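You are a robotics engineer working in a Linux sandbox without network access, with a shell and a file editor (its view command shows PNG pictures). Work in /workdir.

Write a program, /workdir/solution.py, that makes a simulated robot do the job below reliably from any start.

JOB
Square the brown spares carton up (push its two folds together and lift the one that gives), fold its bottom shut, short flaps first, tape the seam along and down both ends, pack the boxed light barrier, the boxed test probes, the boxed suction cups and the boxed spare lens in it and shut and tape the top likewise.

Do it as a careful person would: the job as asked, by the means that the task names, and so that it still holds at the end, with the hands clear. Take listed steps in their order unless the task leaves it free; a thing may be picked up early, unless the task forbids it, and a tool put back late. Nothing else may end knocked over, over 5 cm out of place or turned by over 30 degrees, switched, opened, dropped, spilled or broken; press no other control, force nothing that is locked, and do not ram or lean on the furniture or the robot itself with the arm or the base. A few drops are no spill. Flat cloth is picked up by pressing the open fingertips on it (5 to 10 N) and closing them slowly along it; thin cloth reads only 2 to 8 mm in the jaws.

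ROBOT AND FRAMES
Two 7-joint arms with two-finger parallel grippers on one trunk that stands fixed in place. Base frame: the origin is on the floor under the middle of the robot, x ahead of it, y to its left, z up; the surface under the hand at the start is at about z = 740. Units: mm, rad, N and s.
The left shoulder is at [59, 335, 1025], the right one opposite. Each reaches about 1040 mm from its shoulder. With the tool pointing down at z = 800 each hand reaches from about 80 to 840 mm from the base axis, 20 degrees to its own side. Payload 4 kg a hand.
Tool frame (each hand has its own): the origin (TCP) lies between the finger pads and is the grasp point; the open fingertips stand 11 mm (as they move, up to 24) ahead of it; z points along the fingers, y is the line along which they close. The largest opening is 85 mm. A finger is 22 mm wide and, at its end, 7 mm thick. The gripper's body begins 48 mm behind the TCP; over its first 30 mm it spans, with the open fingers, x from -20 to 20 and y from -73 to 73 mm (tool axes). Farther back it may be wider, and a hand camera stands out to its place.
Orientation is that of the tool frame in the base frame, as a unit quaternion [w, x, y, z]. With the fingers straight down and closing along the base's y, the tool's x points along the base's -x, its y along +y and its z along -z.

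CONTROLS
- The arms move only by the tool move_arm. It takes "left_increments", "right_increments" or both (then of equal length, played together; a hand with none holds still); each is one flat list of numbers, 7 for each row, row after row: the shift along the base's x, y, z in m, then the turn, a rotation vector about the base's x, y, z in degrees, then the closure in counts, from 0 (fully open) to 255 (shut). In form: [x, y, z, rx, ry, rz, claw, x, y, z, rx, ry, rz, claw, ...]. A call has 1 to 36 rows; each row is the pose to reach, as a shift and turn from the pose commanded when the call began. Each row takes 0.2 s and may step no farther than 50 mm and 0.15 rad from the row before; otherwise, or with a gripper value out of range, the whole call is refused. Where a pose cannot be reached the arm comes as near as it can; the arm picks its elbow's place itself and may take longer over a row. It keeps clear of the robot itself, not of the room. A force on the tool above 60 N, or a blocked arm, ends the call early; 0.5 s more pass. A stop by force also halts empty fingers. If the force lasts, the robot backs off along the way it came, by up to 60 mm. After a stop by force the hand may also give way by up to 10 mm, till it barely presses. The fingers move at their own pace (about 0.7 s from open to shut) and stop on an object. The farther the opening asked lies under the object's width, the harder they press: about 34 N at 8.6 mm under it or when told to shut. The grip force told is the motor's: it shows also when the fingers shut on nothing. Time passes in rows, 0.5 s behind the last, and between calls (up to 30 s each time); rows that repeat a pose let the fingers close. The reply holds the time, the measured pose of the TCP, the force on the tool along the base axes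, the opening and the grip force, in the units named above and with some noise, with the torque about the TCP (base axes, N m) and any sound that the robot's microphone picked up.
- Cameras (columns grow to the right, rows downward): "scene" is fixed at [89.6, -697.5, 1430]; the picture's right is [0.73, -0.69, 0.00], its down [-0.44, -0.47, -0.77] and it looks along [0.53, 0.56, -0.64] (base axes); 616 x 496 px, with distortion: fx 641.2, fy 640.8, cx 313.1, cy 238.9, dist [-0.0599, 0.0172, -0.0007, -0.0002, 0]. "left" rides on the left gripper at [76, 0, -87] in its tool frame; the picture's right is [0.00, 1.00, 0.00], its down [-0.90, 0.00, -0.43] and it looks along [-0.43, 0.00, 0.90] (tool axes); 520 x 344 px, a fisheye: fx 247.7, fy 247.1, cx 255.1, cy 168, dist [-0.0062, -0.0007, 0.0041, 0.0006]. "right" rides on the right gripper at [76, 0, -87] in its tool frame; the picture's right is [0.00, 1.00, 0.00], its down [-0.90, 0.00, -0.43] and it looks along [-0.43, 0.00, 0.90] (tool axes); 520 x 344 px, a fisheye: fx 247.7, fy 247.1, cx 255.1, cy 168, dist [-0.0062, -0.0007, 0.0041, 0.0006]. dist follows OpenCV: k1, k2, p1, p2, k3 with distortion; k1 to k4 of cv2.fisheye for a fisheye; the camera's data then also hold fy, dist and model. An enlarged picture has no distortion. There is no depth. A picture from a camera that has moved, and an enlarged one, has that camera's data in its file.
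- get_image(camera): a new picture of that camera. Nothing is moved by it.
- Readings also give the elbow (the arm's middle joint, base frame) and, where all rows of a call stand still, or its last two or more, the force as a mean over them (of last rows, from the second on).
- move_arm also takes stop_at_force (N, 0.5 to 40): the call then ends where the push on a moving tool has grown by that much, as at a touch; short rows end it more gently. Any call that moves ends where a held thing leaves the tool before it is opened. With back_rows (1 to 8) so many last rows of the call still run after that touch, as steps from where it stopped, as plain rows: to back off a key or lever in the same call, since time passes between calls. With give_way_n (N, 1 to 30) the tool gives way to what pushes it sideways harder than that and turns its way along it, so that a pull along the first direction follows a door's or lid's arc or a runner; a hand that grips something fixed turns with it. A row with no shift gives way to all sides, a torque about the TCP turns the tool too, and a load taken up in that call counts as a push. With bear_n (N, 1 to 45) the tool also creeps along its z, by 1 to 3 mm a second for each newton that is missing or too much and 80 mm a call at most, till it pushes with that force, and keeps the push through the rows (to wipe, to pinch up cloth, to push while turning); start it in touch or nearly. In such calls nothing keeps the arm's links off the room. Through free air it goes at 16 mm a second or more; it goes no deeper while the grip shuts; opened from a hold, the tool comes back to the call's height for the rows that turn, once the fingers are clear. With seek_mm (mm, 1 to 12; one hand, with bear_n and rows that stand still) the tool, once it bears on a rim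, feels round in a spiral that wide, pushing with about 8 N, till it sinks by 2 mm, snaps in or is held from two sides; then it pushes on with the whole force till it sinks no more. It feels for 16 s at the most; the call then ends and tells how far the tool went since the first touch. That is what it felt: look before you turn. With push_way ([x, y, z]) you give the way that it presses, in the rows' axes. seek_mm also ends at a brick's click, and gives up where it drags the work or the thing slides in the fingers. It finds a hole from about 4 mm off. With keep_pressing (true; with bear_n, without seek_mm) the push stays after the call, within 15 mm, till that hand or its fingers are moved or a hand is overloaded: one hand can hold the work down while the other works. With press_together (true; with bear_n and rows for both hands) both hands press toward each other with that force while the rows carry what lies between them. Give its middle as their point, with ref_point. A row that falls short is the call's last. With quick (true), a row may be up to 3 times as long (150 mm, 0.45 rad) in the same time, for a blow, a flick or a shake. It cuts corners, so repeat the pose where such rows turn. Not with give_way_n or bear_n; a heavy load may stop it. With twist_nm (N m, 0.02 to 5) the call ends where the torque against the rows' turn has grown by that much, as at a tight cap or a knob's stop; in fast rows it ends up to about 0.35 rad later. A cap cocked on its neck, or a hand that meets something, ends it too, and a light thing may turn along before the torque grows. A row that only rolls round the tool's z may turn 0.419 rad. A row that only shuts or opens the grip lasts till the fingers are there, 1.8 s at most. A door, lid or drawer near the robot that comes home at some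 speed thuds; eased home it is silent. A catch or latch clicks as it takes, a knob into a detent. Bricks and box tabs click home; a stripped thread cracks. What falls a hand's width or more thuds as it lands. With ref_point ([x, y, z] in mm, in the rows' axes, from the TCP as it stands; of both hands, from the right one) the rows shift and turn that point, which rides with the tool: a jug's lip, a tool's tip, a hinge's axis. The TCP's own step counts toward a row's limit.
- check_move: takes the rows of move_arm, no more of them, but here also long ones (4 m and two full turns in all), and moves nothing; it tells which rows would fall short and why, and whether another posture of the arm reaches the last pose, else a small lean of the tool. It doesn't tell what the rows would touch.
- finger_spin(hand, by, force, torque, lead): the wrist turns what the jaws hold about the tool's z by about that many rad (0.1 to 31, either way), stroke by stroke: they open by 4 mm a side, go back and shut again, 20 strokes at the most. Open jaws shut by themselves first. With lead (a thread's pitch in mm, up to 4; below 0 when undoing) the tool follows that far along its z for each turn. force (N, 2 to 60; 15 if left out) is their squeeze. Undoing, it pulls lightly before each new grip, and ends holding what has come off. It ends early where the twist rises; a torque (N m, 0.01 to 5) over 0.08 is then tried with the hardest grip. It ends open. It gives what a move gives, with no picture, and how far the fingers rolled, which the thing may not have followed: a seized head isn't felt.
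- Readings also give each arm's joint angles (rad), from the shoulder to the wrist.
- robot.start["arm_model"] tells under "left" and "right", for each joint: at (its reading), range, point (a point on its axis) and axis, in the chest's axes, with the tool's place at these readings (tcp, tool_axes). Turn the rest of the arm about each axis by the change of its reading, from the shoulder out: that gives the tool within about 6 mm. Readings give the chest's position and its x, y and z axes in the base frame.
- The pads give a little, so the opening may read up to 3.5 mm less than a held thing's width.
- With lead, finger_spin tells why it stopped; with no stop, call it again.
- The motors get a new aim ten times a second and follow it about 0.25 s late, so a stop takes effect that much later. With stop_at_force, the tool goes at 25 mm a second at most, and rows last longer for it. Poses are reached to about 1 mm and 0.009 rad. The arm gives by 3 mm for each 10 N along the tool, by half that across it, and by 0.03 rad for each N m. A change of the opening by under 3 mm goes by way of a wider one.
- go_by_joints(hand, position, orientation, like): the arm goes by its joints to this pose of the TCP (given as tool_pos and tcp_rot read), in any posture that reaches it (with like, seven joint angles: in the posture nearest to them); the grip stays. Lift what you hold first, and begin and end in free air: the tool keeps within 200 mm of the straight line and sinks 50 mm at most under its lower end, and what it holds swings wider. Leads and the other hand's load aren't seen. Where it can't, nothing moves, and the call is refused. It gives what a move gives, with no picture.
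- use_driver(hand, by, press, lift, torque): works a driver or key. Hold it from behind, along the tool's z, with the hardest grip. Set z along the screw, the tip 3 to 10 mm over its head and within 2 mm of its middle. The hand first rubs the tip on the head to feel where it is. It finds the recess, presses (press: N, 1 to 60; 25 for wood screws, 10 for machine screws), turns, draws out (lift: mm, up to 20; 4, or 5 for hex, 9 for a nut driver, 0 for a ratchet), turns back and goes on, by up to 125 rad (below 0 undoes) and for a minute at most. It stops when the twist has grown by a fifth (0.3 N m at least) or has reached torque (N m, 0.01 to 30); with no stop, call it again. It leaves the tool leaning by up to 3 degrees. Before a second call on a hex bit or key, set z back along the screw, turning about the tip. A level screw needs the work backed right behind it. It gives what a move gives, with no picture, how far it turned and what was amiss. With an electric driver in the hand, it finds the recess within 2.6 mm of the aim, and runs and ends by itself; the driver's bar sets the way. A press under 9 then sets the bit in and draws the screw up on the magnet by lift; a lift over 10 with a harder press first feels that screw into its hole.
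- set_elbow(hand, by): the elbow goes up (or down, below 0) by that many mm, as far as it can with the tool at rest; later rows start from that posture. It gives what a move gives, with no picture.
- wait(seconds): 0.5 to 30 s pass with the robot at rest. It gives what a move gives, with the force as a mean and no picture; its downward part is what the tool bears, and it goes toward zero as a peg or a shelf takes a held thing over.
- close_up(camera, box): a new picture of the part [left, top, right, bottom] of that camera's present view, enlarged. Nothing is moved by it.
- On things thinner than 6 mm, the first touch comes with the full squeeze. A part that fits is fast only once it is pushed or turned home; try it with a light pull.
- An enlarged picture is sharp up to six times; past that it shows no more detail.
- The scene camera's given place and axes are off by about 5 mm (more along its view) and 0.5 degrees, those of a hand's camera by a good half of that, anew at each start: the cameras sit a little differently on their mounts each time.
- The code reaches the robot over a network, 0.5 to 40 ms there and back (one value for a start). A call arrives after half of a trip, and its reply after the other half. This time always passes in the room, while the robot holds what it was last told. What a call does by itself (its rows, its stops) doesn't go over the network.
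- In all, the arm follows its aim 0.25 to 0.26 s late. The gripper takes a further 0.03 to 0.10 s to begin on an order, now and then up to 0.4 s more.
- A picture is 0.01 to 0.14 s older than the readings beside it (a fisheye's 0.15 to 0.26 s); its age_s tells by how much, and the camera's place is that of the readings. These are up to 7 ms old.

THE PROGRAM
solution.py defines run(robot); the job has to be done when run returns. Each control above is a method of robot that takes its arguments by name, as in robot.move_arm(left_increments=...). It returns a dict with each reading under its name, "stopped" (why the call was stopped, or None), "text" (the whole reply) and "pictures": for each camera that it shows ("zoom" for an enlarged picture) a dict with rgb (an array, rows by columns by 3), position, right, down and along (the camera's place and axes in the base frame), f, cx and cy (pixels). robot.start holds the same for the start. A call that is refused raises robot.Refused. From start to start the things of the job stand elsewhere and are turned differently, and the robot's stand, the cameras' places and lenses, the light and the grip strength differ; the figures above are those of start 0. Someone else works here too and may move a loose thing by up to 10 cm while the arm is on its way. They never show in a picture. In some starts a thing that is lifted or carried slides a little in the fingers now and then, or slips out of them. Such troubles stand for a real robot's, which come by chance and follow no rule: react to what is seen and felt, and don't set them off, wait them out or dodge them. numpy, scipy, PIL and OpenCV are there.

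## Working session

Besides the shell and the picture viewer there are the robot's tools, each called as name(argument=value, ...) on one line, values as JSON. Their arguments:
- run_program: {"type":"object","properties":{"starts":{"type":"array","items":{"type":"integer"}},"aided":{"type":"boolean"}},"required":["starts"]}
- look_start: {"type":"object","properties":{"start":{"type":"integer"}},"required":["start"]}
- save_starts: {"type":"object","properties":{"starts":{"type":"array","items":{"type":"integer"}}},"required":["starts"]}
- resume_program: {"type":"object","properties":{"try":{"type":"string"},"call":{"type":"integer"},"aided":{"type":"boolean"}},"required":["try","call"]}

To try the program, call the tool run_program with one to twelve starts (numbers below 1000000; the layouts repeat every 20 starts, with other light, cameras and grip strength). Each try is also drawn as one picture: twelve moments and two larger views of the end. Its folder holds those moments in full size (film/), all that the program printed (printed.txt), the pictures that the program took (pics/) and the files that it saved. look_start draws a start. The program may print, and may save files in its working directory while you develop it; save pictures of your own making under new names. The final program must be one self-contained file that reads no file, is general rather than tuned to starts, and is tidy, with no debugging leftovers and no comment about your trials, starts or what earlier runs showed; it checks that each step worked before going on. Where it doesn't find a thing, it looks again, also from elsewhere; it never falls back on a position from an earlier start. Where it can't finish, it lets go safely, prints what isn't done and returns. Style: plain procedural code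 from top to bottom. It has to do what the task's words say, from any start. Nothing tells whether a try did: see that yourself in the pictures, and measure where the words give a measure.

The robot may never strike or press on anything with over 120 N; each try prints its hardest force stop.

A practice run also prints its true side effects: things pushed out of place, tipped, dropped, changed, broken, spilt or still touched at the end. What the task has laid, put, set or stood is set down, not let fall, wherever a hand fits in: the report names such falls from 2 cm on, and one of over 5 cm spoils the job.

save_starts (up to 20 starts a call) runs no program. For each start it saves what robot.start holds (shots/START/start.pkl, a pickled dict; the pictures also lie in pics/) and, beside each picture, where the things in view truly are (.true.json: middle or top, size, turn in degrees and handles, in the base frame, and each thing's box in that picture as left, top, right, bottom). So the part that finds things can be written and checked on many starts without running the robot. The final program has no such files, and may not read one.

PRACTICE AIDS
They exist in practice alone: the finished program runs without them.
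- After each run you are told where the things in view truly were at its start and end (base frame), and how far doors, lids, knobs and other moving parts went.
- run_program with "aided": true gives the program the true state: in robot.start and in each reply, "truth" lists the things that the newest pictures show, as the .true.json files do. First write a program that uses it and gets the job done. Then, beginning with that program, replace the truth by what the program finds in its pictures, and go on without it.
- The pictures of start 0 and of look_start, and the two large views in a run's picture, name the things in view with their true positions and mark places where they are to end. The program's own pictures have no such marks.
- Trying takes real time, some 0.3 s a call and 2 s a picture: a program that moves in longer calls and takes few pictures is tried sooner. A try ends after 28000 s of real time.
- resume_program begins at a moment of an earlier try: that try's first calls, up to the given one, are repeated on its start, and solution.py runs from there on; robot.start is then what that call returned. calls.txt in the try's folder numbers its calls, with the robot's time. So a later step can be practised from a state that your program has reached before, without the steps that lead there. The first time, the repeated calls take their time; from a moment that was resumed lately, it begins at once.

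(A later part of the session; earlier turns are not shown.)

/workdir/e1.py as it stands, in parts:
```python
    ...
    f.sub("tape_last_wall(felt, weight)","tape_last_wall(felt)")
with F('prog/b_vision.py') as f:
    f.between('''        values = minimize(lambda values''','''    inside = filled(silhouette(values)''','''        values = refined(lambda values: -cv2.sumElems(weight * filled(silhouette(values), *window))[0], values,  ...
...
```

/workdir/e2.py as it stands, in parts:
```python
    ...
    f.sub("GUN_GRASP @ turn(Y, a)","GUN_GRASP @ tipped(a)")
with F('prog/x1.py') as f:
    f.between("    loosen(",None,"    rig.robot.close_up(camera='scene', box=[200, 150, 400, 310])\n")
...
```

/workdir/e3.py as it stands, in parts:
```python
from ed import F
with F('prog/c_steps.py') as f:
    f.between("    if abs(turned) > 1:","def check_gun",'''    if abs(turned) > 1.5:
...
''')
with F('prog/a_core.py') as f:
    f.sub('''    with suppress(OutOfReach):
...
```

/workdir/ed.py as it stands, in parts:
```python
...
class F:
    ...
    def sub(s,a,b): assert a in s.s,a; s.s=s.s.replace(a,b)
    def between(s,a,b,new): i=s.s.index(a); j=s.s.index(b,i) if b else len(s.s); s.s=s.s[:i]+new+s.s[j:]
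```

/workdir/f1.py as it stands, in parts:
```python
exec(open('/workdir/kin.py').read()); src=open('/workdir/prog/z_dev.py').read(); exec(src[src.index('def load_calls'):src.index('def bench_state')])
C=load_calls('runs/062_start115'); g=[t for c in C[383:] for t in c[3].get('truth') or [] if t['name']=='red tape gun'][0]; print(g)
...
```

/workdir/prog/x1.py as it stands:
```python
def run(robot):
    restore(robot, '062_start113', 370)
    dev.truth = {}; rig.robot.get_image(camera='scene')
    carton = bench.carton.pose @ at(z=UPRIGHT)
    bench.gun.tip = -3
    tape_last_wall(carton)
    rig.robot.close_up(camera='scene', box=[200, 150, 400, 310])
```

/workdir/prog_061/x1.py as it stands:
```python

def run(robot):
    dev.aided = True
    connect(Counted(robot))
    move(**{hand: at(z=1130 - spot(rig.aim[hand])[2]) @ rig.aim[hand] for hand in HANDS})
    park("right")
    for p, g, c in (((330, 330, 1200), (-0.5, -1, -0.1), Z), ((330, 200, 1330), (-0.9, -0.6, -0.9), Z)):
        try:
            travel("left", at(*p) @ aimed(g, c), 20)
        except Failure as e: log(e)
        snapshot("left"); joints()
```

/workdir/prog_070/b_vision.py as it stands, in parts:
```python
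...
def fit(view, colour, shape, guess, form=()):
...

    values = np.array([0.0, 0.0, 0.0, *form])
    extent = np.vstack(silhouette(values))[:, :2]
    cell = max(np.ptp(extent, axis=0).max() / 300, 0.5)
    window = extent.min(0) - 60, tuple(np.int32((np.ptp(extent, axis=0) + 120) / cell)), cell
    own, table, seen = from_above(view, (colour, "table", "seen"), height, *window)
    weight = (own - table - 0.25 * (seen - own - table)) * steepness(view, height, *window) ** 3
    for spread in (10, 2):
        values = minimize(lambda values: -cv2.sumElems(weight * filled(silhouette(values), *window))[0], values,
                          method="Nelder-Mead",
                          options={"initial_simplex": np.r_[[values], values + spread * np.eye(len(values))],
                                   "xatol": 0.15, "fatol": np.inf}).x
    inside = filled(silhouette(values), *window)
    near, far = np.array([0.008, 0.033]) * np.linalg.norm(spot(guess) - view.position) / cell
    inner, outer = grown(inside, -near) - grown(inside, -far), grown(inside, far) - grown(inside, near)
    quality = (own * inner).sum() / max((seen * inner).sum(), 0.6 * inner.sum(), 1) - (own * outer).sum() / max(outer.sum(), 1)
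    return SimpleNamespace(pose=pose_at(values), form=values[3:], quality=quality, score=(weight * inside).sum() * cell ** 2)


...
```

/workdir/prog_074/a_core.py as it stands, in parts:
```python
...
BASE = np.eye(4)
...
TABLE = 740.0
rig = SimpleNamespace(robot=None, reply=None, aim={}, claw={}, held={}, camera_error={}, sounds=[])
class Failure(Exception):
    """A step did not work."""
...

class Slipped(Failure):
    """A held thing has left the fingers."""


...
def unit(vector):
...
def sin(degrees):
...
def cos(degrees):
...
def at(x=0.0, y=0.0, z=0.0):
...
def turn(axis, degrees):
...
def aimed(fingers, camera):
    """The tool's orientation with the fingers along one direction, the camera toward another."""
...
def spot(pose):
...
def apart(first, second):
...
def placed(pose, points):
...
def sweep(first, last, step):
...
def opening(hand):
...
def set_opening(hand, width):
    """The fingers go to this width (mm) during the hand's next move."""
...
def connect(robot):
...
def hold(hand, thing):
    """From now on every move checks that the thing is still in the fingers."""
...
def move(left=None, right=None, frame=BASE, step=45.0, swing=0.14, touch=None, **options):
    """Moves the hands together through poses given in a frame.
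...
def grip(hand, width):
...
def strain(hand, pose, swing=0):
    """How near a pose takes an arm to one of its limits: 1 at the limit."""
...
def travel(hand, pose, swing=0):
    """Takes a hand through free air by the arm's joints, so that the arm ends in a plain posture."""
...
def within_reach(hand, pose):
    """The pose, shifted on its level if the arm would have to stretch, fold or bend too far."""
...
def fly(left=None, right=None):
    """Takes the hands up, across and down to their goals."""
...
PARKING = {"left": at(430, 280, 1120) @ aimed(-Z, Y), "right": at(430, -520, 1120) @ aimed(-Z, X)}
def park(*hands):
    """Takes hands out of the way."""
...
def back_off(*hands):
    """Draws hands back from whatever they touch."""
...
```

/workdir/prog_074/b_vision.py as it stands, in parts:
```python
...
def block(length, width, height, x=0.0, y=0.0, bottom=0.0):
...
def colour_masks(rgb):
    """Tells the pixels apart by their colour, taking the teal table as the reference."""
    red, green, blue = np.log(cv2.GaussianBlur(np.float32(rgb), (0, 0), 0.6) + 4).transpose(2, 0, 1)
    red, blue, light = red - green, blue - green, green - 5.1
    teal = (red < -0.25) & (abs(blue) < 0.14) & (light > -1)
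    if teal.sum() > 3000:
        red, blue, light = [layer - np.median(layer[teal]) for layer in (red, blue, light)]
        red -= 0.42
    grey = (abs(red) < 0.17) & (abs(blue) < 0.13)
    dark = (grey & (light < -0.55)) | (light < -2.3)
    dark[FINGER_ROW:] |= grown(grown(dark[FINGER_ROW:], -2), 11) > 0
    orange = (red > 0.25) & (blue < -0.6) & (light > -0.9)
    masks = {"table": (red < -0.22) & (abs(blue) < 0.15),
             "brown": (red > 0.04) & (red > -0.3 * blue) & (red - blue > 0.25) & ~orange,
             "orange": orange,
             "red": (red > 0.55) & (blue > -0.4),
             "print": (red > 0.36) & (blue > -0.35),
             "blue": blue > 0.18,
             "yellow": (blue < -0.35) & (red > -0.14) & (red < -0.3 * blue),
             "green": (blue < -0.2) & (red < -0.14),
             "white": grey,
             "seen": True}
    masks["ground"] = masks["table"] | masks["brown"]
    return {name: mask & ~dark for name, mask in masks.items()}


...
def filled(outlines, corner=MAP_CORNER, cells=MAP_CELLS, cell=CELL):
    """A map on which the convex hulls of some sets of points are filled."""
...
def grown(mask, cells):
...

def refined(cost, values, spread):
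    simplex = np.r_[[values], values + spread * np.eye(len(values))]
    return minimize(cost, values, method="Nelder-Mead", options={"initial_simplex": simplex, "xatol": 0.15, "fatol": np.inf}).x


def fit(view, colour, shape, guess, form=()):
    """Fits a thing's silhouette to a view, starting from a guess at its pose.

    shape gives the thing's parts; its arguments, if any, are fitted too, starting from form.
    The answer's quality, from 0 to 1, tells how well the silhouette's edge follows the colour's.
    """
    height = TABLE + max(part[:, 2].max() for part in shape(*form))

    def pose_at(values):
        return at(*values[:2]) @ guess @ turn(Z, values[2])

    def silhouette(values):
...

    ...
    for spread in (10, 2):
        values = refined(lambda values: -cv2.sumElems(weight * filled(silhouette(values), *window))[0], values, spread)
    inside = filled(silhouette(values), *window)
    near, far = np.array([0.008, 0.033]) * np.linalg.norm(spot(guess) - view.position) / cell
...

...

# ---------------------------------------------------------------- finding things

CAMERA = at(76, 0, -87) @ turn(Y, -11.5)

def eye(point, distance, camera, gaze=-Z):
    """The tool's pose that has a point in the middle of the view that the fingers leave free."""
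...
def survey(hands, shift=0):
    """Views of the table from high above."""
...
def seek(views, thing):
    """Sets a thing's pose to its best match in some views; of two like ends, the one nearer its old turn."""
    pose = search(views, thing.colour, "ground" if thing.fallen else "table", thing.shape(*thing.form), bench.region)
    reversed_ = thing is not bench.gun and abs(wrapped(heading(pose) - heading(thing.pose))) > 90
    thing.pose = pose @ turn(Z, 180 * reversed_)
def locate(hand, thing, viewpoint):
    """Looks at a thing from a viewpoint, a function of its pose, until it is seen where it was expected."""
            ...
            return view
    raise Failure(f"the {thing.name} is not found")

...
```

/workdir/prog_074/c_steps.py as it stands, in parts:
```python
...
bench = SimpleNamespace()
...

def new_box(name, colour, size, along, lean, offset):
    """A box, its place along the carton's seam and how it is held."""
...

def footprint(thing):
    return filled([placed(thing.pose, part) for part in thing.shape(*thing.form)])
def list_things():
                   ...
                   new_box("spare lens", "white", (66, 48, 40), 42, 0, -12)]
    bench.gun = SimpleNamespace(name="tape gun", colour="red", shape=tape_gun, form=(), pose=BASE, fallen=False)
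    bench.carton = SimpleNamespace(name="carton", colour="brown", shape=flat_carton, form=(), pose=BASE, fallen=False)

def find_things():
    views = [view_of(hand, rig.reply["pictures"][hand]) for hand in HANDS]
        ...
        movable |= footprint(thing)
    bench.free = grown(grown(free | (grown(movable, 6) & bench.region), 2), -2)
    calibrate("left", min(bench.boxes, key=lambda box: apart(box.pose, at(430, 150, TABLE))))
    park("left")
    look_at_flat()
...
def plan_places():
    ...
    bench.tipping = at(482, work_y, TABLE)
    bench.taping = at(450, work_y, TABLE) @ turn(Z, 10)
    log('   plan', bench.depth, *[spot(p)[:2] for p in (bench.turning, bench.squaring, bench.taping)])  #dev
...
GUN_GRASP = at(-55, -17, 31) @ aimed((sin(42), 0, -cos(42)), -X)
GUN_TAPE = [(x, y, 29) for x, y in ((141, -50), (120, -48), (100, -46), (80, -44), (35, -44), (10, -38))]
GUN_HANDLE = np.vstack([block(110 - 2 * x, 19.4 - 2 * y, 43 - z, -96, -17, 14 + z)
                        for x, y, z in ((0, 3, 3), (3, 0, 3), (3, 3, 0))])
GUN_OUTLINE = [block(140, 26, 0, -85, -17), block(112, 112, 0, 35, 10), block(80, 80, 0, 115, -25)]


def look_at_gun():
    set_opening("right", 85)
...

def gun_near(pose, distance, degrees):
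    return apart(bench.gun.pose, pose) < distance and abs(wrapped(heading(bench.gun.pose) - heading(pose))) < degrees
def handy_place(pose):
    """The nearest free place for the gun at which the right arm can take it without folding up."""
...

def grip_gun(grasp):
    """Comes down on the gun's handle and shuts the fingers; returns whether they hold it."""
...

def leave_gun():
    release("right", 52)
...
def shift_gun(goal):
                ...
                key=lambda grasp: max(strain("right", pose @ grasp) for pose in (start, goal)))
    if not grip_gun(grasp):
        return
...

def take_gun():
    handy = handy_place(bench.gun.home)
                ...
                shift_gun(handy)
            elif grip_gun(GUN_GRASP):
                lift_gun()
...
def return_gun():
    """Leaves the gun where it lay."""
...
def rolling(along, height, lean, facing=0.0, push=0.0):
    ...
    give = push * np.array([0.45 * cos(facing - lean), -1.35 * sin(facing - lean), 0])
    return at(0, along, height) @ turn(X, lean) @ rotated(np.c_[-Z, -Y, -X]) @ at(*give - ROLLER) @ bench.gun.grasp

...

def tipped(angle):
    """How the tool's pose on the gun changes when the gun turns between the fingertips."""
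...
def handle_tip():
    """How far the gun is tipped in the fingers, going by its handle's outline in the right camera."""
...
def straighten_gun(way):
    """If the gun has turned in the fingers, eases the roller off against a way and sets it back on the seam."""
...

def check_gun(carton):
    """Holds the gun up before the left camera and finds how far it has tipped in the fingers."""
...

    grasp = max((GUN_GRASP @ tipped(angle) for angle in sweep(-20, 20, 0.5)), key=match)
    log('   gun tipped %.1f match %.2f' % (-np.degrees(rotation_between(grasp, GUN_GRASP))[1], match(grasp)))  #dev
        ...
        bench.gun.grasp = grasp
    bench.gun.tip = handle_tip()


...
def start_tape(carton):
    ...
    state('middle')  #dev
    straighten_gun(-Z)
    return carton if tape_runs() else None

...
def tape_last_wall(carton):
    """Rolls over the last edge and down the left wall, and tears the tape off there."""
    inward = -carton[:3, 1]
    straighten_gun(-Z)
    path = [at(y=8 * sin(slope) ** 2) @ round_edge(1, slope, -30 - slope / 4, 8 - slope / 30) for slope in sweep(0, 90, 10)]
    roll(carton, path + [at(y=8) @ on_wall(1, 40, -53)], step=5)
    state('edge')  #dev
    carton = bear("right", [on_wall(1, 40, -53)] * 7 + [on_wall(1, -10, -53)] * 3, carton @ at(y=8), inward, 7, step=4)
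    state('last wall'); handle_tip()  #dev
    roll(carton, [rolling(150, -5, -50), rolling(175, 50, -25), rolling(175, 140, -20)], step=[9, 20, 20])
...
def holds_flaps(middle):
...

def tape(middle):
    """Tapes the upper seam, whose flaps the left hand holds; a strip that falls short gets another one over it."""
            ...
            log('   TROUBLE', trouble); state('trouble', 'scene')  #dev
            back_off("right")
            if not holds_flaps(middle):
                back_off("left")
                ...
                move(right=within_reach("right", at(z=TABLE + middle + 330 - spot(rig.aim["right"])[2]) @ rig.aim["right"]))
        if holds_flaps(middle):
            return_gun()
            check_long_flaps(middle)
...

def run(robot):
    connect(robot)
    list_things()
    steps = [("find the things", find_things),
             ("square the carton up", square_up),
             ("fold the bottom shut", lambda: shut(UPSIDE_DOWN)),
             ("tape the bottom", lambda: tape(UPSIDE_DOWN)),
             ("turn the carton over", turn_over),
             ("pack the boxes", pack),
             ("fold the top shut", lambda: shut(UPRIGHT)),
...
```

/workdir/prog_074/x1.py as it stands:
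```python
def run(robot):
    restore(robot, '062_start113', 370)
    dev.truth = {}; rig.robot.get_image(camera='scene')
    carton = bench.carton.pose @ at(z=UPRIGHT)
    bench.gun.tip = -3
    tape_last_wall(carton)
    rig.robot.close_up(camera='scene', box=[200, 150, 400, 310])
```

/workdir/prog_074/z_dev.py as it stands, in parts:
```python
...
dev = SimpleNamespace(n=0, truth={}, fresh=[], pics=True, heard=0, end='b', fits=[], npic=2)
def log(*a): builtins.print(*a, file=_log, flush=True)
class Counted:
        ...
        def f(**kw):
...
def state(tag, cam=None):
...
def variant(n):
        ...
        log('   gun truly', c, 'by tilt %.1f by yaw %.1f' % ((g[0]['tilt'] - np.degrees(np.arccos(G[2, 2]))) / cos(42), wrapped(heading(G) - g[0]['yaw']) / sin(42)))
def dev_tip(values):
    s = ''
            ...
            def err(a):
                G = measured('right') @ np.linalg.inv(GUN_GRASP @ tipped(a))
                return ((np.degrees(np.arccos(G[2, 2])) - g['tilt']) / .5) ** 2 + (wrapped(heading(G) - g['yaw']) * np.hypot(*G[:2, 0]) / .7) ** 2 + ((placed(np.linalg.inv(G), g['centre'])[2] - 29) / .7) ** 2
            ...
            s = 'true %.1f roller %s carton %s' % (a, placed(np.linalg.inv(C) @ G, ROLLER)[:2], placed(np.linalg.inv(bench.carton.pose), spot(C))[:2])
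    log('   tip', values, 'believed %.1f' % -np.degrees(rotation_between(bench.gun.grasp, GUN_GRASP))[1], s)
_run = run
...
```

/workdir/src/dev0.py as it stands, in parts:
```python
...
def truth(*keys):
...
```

View /workdir/v/a.png

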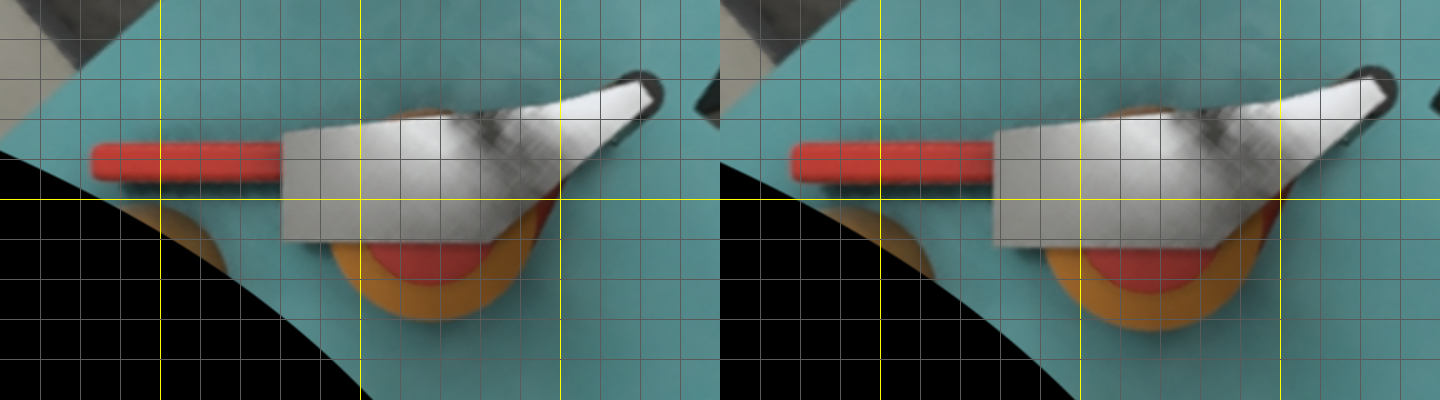

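```bash
cd /workdir; cat > e4.py <<'E'
from ed import F
with F('prog/b_vision.py') as f:
    f.sub('''    masks["ground"] = masks["table"] | masks["brown"]
''','''    masks["ground"] = masks["table"] | masks["brown"]
    masks["gun"] = masks["red"] | orange | grey
''')
    f.sub('''

# ---------------------------------------------------------------- finding things''','''

def upturned_gun():
    """The gun with its side plate up: the roll, the handle and the two halves of the plate."""
    roll = np.array([(36 + 53 * cos(angle), 53 * sin(angle) - 9, z) for angle in range(0, 360, 15) for z in (5, 54)])
    return [roll, block(112, 20, 36, -96, 18, 8), block(105, 54, 55, 13, 6, 51),
            np.array([(66, -22, 59), (20, 38, 57), (140, 60, 63), (149, 50, 63)])]


# ---------------------------------------------------------------- finding things''')
    f.sub('''    raise Failure(f"the {thing.name} is not found")''','''    raise NotFound(f"the {thing.name} is not found")''')
    f.between("def refined(","def fit(","")
    f.sub('''        values = refined(lambda values: -cv2.sumElems(weight * filled(silhouette(values), *window))[0], values, spread)
''','''        values = minimize(lambda values: -cv2.sumElems(weight * filled(silhouette(values), *window))[0], values,
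                          method="Nelder-Mead",
                          options={"initial_simplex": np.r_[[values], values + spread * np.eye(len(values))],
                                   "xatol": 0.15, "fatol": np.inf}).x
''')
with F('prog/a_core.py') as f:
    f.sub('''class Slipped(''','''class NotFound(Failure):
    """A thing is not to be seen."""


class Slipped(''')
with F('prog/c_steps.py') as f:
    f.sub('''    bench.free = grown(grown(free | (grown(movable, 6) & bench.region), 2), -2)
''','''    bench.free = grown(grown(free | (grown(movable, 6) & bench.region), 2), -2)
    bench.region = grown(bench.free, 3)
''')
    f.sub("bench.taping = at(450, work_y, TABLE)","bench.taping = at(450, max(gun_side + 170, -190), TABLE)")
    f.between("GUN_HANDLE = ","GUN_OUTLINE = ","")
    f.between("def tipped(","def check_gun","")
    f.sub("max((GUN_GRASP @ tipped(angle) for angle in","max((GUN_GRASP @ at(z=17) @ turn(Y, angle) @ at(z=-17) for angle in")
    f.sub("    bench.gun.tip = handle_tip()\n","    dev_tip()  #dev\n")
    f.sub("    straighten_gun(-Z)\n    return carton if","    dev_tip()  #dev\n    return carton if")
    f.sub('''    inward = -carton[:3, 1]
    straighten_gun(-Z)
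''','')
    f.sub("carton @ at(y=8), inward, 7, step=4)","carton @ at(y=8), -carton[:3, 1], 7, step=4)")
    f.sub("state('last wall'); handle_tip()","state('last wall'); dev_tip()")
    f.sub("return at(0, along, height) @ turn(X, lean) @ rotated","return at(2, along, height) @ turn(X, lean) @ rotated")
    f.between("def look_at_gun(","def gun_near",'''def over_gun(pose):
    return eye(placed(pose, (-35, 0, 50)), 240, unit((1, -6, 0)))


def look_at_gun():
    """Finds the gun; if it has fallen on its wrong side, it is turned over."""
    for _ in range(3):
        set_opening("right", 85)
        with suppress(NotFound):
            return locate("right", bench.gun, over_gun)
        upturned = new_thing("tape gun", "gun", upturned_gun)
        seek(survey(["right"]), upturned)
        locate("right", upturned, over_gun)
        with suppress(Slipped):
            turn_gun_over(upturned.pose, handy_place(bench.gun.home))
    raise Failure("the tape gun can't be turned over")


''')
    f.between("def grip_gun(","def leave_gun",'''def grip_gun(tool, width=0):
    """Comes down on the gun's handle and shuts the fingers; returns whether they hold it."""
    set_opening("right", 52)
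    fly(right=at(z=65) @ tool)
    move(right=tool, step=5, touch=8)
    if apart(rig.aim["right"], tool) < 7:
        grip("right", width)
        if 17 < opening("right") < 27:
            hold("right", bench.gun)
            bench.gun.grasp = np.linalg.inv(bench.gun.pose) @ tool
            return True
    leave_gun()
    return False


''')
    f.sub("if not grip_gun(grasp):","if not grip_gun(start @ grasp):")
    f.sub("elif grip_gun(GUN_GRASP):","elif grip_gun(bench.gun.pose @ GUN_GRASP):")
    f.sub('''def take_gun():''','''def turn_gun_over(upturned, place, side=1):
    """Takes the upturned gun loosely by its handle's end, so that it hangs, and lays it down on its proper side."""
    def on_handle(side, camera, angle=6):
        return at(152 - 275 * cos(angle), 17 * side, 275 * sin(angle)) @ aimed((sin(28), 0, -cos(28)), camera)

    camera = min((X, -X), key=lambda camera: max(strain("right", upturned @ on_handle(side, camera)),
                                                 strain("right", place @ on_handle(-side, -camera))))
    if grip_gun(upturned @ on_handle(side, camera), 17):
        state('loose', 'scene')  #dev
        move(right=[at(z=60) @ rig.aim["right"], within_reach("right", at(z=440) @ rig.aim["right"])], step=[8, 20])
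        state('hanging', 'scene'); log(dev.truth['red tape gun'])  #dev
        path = [within_reach("right", place @ on_handle(-side, -camera, angle)) for angle in sweep(96, 6, 6)]
        travel("right", within_reach("right", at(z=195) @ path[0]))
        state('carried', 'scene'); log(dev.truth['red tape gun'])  #dev
        move(right=path, step=12)
        state('laid', 'scene'); log(dev.truth['red tape gun'])  #dev
        bench.gun.pose = place
        leave_gun()


def take_gun():''')
    f.between("def new_box(","def footprint",'''def new_thing(name, colour, shape, **more):
    return SimpleNamespace(name=name, colour=colour, shape=shape, form=(), pose=BASE, fallen=False, **more)


def new_box(name, colour, size, along, lean, offset):
    """A box, its place along the carton's seam and how it is held."""
    box = new_thing("boxed " + name, colour, lambda: [block(*box.size)], size=size, along=along, lean=lean, offset=offset)
    return box


''')
    f.between("    bench.gun = SimpleNamespace","def find_things",'''    bench.gun = new_thing("tape gun", "red", tape_gun)
    bench.carton = new_thing("carton", "brown", flat_carton)


''')
    f.between('''            back_off("right")
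            if not holds''','''        if holds_flaps(middle):
            return_gun()''','''            break_off(middle)
''')
    f.sub('''def tape(middle):''','''def break_off(middle):
    """Draws the gun up and away, which tears the tape, before the left hand lets go of the carton."""
    back_off("right")
    for height in (260, 330):
        with suppress(Failure):
            rise = max(TABLE + middle + height - spot(rig.aim["right"])[2], 0)
            move(right=within_reach("right", at(z=rise) @ rig.aim["right"]), step=20)
        if not holds_flaps(middle) and apart(rig.aim["left"], PARKING["left"]) > 30:
            back_off("left")
            park("left")


def tape(middle):''')
with F('prog/b_vision.py') as f:
    f.sub('''reversed_ = thing is not bench.gun and''','''reversed_ = thing.name != bench.gun.name and''')
with F('prog/z_dev.py') as f:
    f.sub("def dev_tip(values):","def dev_tip():")
    f.sub("GUN_GRASP @ tipped(a)","GUN_GRASP @ at(z=17) @ turn(Y, a) @ at(z=-17)")
    f.sub("log('   tip', values, 'believed","log('   tip', 'believed")
open('prog/x1.py','w').write('''def run(robot):
    connect(robot); list_things(); find_things()
    park("right"); look_at_gun(); bench.gun.home = bench.gun.pose
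    turn_gun_over(bench.gun.pose, at(20, 10) @ bench.gun.pose @ turn(Z, (0, -170)[variant(2)]), -1)
    state('flipped', 'scene'); log(dev.truth['red tape gun'])
    bench.gun.pose = bench.gun.home
    return_gun()
    state('end', 'scene'); log(dev.truth['red tape gun'])
''')
E
python3 e4.py; ./mk.sh a_core.py b_vision.py c_steps.py z_dev.py x1.py; grep -n "def tape(middle" -A32 prog/c_steps.py
```

```text
894:def tape(middle):
895-    """Tapes the upper seam, whose flaps the left hand holds; a strip that falls short gets another one over it."""
896-    park("right")
897-    look_at_gun()
898-    bench.gun.home = bench.gun.pose
899-    for _ in range(4):
900-        carton = bench.carton.pose @ at(z=middle)
901-        if not holds_flaps(middle):
902-            set_opening("left", 55)
903-            fly(carton @ at(z=40) @ left_on_long(97))
904-            move(at(z=-7) @ left_on_long(97), frame=carton, step=8)
905-        take_gun()
906-        try:
907-            run_tape(carton)
908-        except Failure as trouble:
909-            log('   TROUBLE', trouble); state('trouble', 'scene')  #dev
910-            break_off(middle)
911-        if holds_flaps(middle):
912-            return_gun()
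913-            check_long_flaps(middle)
914-        else:
915-            return_gun()
916-            park(*HANDS)
917-            if is_taped(middle):
918-                return
919-            log('   NOT TAPED')  #dev
920-        look_at_gun()
921-    raise Failure("the tape does not go on")
922-
923-
924-# ---------------------------------------------------------------- the job
925-
926-def let_go():
```

run_program(starts=[120,134], aided=true)

```text
start 120: the program crashed; ended at 114 s after 48 calls; force stops 0; side effects: sp gun is still touched; picture: runs/075_start120/film.png
truly, at the start (base frame, mm): brown spares carton middle [565.0, -147.0, 742.0], turned -108.0 degrees; boxed light barrier middle [499.0, 59.0, 756.0], turned -104.0 degrees; brown spares carton inside top [523.0, -133.0, 813.0], turned -108.0 degrees; boxed test probes middle [384.0, -52.0, 753.0], turned -72.0 degrees; boxed suction cups middle [584.0, 58.0, 757.0], turned 76.0 degrees; boxed spare lens middle [705.0, 103.0, 760.0], turned -151.0 degrees; brown spares carton back bottom flap middle [439.0, -253.0, 751.0], turned to 0.0 degrees (shut 90.0, open 0.0); brown spares carton back wall middle [521.0, -280.0, 751.0], turned to 178.0 degrees (shut 90.0, open 0.0); brown spares carton front bottom flap middle [483.0, -120.0, 742.0], turned to 0.0 degrees (shut 90.0, open 0.0); brown spares carton back top flap middle [603.0, -307.0, 751.0], turned to 0.0 degrees (shut 90.0, open 0.0); brown spares carton left bottom flap middle [496.0, -93.0, 748.0], turned to 0.0 degrees (shut 90.0, open 0.0); brown spares carton left wall middle [574.0, -118.0, 748.0], turned to 2.0 degrees (shut 90.0, open 0.0); brown spares carton front top flap middle [647.0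, -174.0, 742.0], turned to 0.0 degrees (shut 90.0, open 0.0); brown spares carton left top flap middle [653.0, -144.0, 748.0], turned to 0.0 degrees (shut 90.0, open 0.0); cream tape roll middle [430.0, 310.0, 764.0], turned -90.0 degrees; cream tape roll middle [700.0, 300.0, 764.0], turned -90.0 degrees
truly, at the end (base frame, mm): brown spares carton middle [565.0, -147.0, 742.0], turned -108.0 degrees; boxed light barrier middle [499.0, 59.0, 756.0], turned -104.0 degrees; brown spares carton inside top [523.0, -133.0, 813.0], turned -108.0 degrees; boxed test probes middle [384.0, -52.0, 753.0], turned -72.0 degrees; boxed suction cups middle [584.0, 58.0, 757.0], turned 76.0 degrees; boxed spare lens middle [705.0, 103.0, 760.0], turned -151.0 degrees; red tape gun middle [539.0, -516.0, 769.0], turned 10.0 degrees; brown tape roll middle [460.0, -710.0, 764.0], turned -90.0 degrees; brown spares carton right wall middle [512.0, -309.0, 744.0], turned to 2.0 degrees (shut 90.0, open 0.0); brown spares carton right bottom flap middle [434.0, -283.0, 744.0], turned to -0.0 degrees (shut 90.0, open 0.0); brown spares carton right top flap middle [590.0, -334.0, 744.0], turned to -0.0 degrees (shut 90.0, open 0.0); brown spares carton back wall middle [521.0, -280.0, 751.0], turned to 178.0 degrees (shut 90.0, open 0.0); brown tape roll middle [680.0, -710.0, 764.0], turned -90.0 degrees; brown spares carton back bottom flap middle [439.0, -253.0, 751.0], turned to 0.0 degrees (shut 90.0, open 0.0); brown spares carton back top flap middle [603.0, -307.0, 751.0], turned to 0.0 degrees (shut 90.0, open 0.0); cream tape roll middle [430.0, 310.0, 764.0], turned -90.0 degrees
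truly, parts that move: brown spares carton back bottom flap turns from 90 (shut) to 0 (open) degrees: 0 at the start, 0 to 0 on the way, 0 at the end; brown spares carton back wall turns from 90 (shut) to 0 (open) degrees: 178 at the start, 178 to 178 on the way, 178 at the end; brown spares carton front bottom flap turns from 90 (shut) to 0 (open) degrees: 0 at the start, 0 to 0 on the way, 0 at the end; brown spares carton back top flap turns from 90 (shut) to 0 (open) degrees: 0 at the start, 0 to 0 on the way, 0 at the end; brown spares carton left bottom flap turns from 90 (shut) to 0 (open) degrees: 0 at the start, 0 to 0 on the way, 0 at the end; brown spares carton left wall turns from 90 (shut) to 0 (open) degrees: 2 at the start, 2 to 2 on the way, 2 at the end; brown spares carton front top flap turns from 90 (shut) to 0 (open) degrees: 0 at the start, 0 to 0 on the way, 0 at the end; brown spares carton left top flap turns from 90 (shut) to 0 (open) degrees: 0 at the start, 0 to 0 on the way, 0 at the end
Traceback (most recent call last):
  File "solution.py", line 1765, in run
    turn_gun_over(bench.gun.pose, at(20, 10) @ bench.gun.pose @ turn(Z, (0, -170)[variant(2)]), -1)
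    ~~~~~~~~~~~~~^^^^^^^^^^^^^^^^^^^^^^^^^^^^^^^^^^^^^^^^^^^^^^^^^^^^^^^^^^^^^^^^^^^^^^^^^^^^^^^^^^
  File "solution.py", line 1353, in turn_gun_over
    state('loose', 'scene')  #dev
    ~~~~~^^^^^^^^^^^^^^^^^^
  File "solution.py", line 1657, in state
    if dev.aided and tag in dev.tags:
       ^^^^^^^^^
AttributeError: 'types.SimpleNamespace' object has no attribute 'aided'

start 134: the program crashed; ended at 118 s after 47 calls; force stops 0; side effects: none; picture: runs/075_start134/film.png
truly, at the start (base frame, mm): brown spares carton middle [397.0, -17.0, 742.0], turned -104.0 degrees; boxed light barrier middle [277.0, 192.0, 756.0], turned -119.0 degrees; brown spares carton inside top [354.0, -6.0, 813.0], turned -104.0 degrees; boxed test probes middle [397.0, 262.0, 753.0], turned -151.0 degrees; boxed suction cups middle [475.0, 162.0, 757.0], turned 31.0 degrees; boxed spare lens middle [513.0, 257.0, 760.0], turned 149.0 degrees; brown spares carton back top flap middle [446.0, -174.0, 751.0], turned to 0.0 degrees (shut 90.0, open 0.0); brown spares carton back wall middle [362.0, -152.0, 751.0], turned to 178.0 degrees (shut 90.0, open 0.0); brown spares carton front top flap middle [480.0, -38.0, 742.0], turned to 0.0 degrees (shut 90.0, open 0.0); brown spares carton left top flap middle [484.0, -8.0, 748.0], turned to 0.0 degrees (shut 90.0, open 0.0); brown spares carton left wall middle [404.0, 13.0, 748.0], turned to 2.0 degrees (shut 90.0, open 0.0); cream tape roll middle [550.0, 400.0, 764.0], turned -90.0 degrees; brown spares carton back bottom flap middle [278.0, -131.0, 751.0], turned to 0.0 degrees (shut 90.0, open 0.0); brown spares carton front bottom flap middle [313.0, 5.0, 742.0], turned to 0.0 degrees (shut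 90.0, open 0.0); brown spares carton left bottom flap middle [324.0, 33.0, 748.0], turned to 0.0 degrees (shut 90.0, open 0.0); cream tape roll middle [280.0, 410.0, 764.0], turned -90.0 degrees
truly, at the end (base frame, mm): brown spares carton middle [397.0, -17.0, 742.0], turned -104.0 degrees; boxed light barrier middle [277.0, 192.0, 756.0], turned -119.0 degrees; brown spares carton inside top [354.0, -6.0, 813.0], turned -104.0 degrees; boxed test probes middle [397.0, 262.0, 753.0], turned -151.0 degrees; boxed suction cups middle [475.0, 162.0, 757.0], turned 31.0 degrees; boxed spare lens middle [513.0, 257.0, 760.0], turned 149.0 degrees; red tape gun middle [389.0, -416.0, 769.0], turned 10.0 degrees; brown tape roll middle [310.0, -610.0, 764.0], turned -90.0 degrees; brown spares carton right wall middle [355.0, -182.0, 744.0], turned to 2.0 degrees (shut 90.0, open 0.0); brown tape roll middle [530.0, -610.0, 764.0], turned -90.0 degrees; brown spares carton right bottom flap middle [275.0, -161.0, 744.0], turned to -0.0 degrees (shut 90.0, open 0.0); brown spares carton right top flap middle [434.0, -202.0, 744.0], turned to -0.0 degrees (shut 90.0, open 0.0); brown spares carton back wall middle [362.0, -152.0, 751.0], turned to 178.0 degrees (shut 90.0, open 0.0); brown spares carton back bottom flap middle [278.0, -131.0, 751.0], turned to 0.0 degrees (shut 90.0, open 0.0); brown spares carton back top flap middle [446.0, -174.0, 751.0], turned to 0.0 degrees (shut 90.0, open 0.0); cream tape roll middle [550.0, 400.0, 764.0], turned -90.0 degrees
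truly, parts that move: brown spares carton back top flap turns from 90 (shut) to 0 (open) degrees: 0 at the start, 0 to 0 on the way, 0 at the end; brown spares carton back wall turns from 90 (shut) to 0 (open) degrees: 178 at the start, 178 to 178 on the way, 178 at the end; brown spares carton front top flap turns from 90 (shut) to 0 (open) degrees: 0 at the start, 0 to 0 on the way, 0 at the end; brown spares carton left top flap turns from 90 (shut) to 0 (open) degrees: 0 at the start, 0 to 0 on the way, 0 at the end; brown spares carton left wall turns from 90 (shut) to 0 (open) degrees: 2 at the start, 2 to 2 on the way, 2 at the end; brown spares carton back bottom flap turns from 90 (shut) to 0 (open) degrees: 0 at the start, 0 to 0 on the way, 0 at the end; brown spares carton front bottom flap turns from 90 (shut) to 0 (open) degrees: 0 at the start, 0 to 0 on the way, 0 at the end; brown spares carton left bottom flap turns from 90 (shut) to 0 (open) degrees: 0 at the start, 0 to 0 on the way, 0 at the end
Traceback (most recent call last):
  File "solution.py", line 1765, in run
    turn_gun_over(bench.gun.pose, at(20, 10) @ bench.gun.pose @ turn(Z, (0, -170)[variant(2)]), -1)
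    ~~~~~~~~~~~~~^^^^^^^^^^^^^^^^^^^^^^^^^^^^^^^^^^^^^^^^^^^^^^^^^^^^^^^^^^^^^^^^^^^^^^^^^^^^^^^^^^
  File "solution.py", line 1352, in turn_gun_over
    if grip_gun(upturned @ on_handle(side, camera), 17):
       ~~~~~~~~^^^^^^^^^^^^^^^^^^^^^^^^^^^^^^^^^^^^^^^^
  File "solution.py", line 1296, in grip_gun
    fly(right=at(z=65) @ tool)
    ~~~^^^^^^^^^^^^^^^^^^^^^^^
  File "solution.py", line 372, in fly
    move(**goals)
    ~~~~^^^^^^^^^
  File "solution.py", line 213, in move
    raise (OutOfReach if "out of reach" in stop else Failure)(stop)
<run_path>.OutOfReach: right hand out of reach, approached as far as the arm can: row 1 (row 1: joint 4 at its end (1 is at the shoulder); short by 5.0 mm and 0.0 rad)
```

```bash
cd /workdir; for d in runs/075*; do echo == $d; sed -n '/VARIANT/,$p' $d/log.txt | grep -v "as much as" | sed -E "s/ +/ /g; s/'name': 'red tape gun', //; s/'size.*'yaw'/yaw/; s/, 'foot.*//" | cut -c1-130; done
```

```text
== runs/075_start120
VARIANT 0
== runs/075_start134
VARIANT 1
 stop: right hand out of reach, approached as far as the arm can: row 3 (row 3: joint 4 at its end (1 is at the shoulder); short b
 stop: right hand out of reach, approached as far as the arm can: row 1 (row 1: joint 4 at its end (1 is at the shoulder); short b
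 stop: right hand out of reach, approached as far as the arm can: row 1 (row 1: joint 4 at its end (1 is at the shoulder); short b
```

```bash
cd /workdir; ls; wc -l prog/*.py; cat prog/x1.py; cat mk.sh
```

```text
__pycache__
e1.py
e2.py
e3.py
e4.py
ed.py
f1.py
first.py
fk.py
g1.py
gp.py
h1.py
h2.py
jumps.py
k1.py
k2.py
kin.py
mk.sh
mock.py
mont.py
p1.py
pic.py
pics
prog
prog_055
prog_059
prog_061
prog_070
prog_074
qs.py
refit.py
res.sh
runs
shots
solution.py
src
start0
sum.sh
t.py
tp.py
u.py
v
variant.cnt
  389 prog/a_core.py
  279 prog/b_vision.py
  964 prog/c_steps.py
    8 prog/x1.py
   15 prog/x2.py
   38 prog/x3.py
  129 prog/z_dev.py
 1822 total
def run(robot):
    connect(robot); list_things(); find_things()
    park("right"); look_at_gun(); bench.gun.home = bench.gun.pose
    turn_gun_over(bench.gun.pose, at(20, 10) @ bench.gun.pose @ turn(Z, (0, -170)[variant(2)]), -1)
    state('flipped', 'scene'); log(dev.truth['red tape gun'])
    bench.gun.pose = bench.gun.home
    return_gun()
    state('end', 'scene'); log(dev.truth['red tape gun'])
#!/bin/bash
# usage: mk.sh file...   -> concatenates prog/ files into solution.py
cd /workdir/prog; cat "$@" > ../solution.py; python3 -m py_compile ../solution.py
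```

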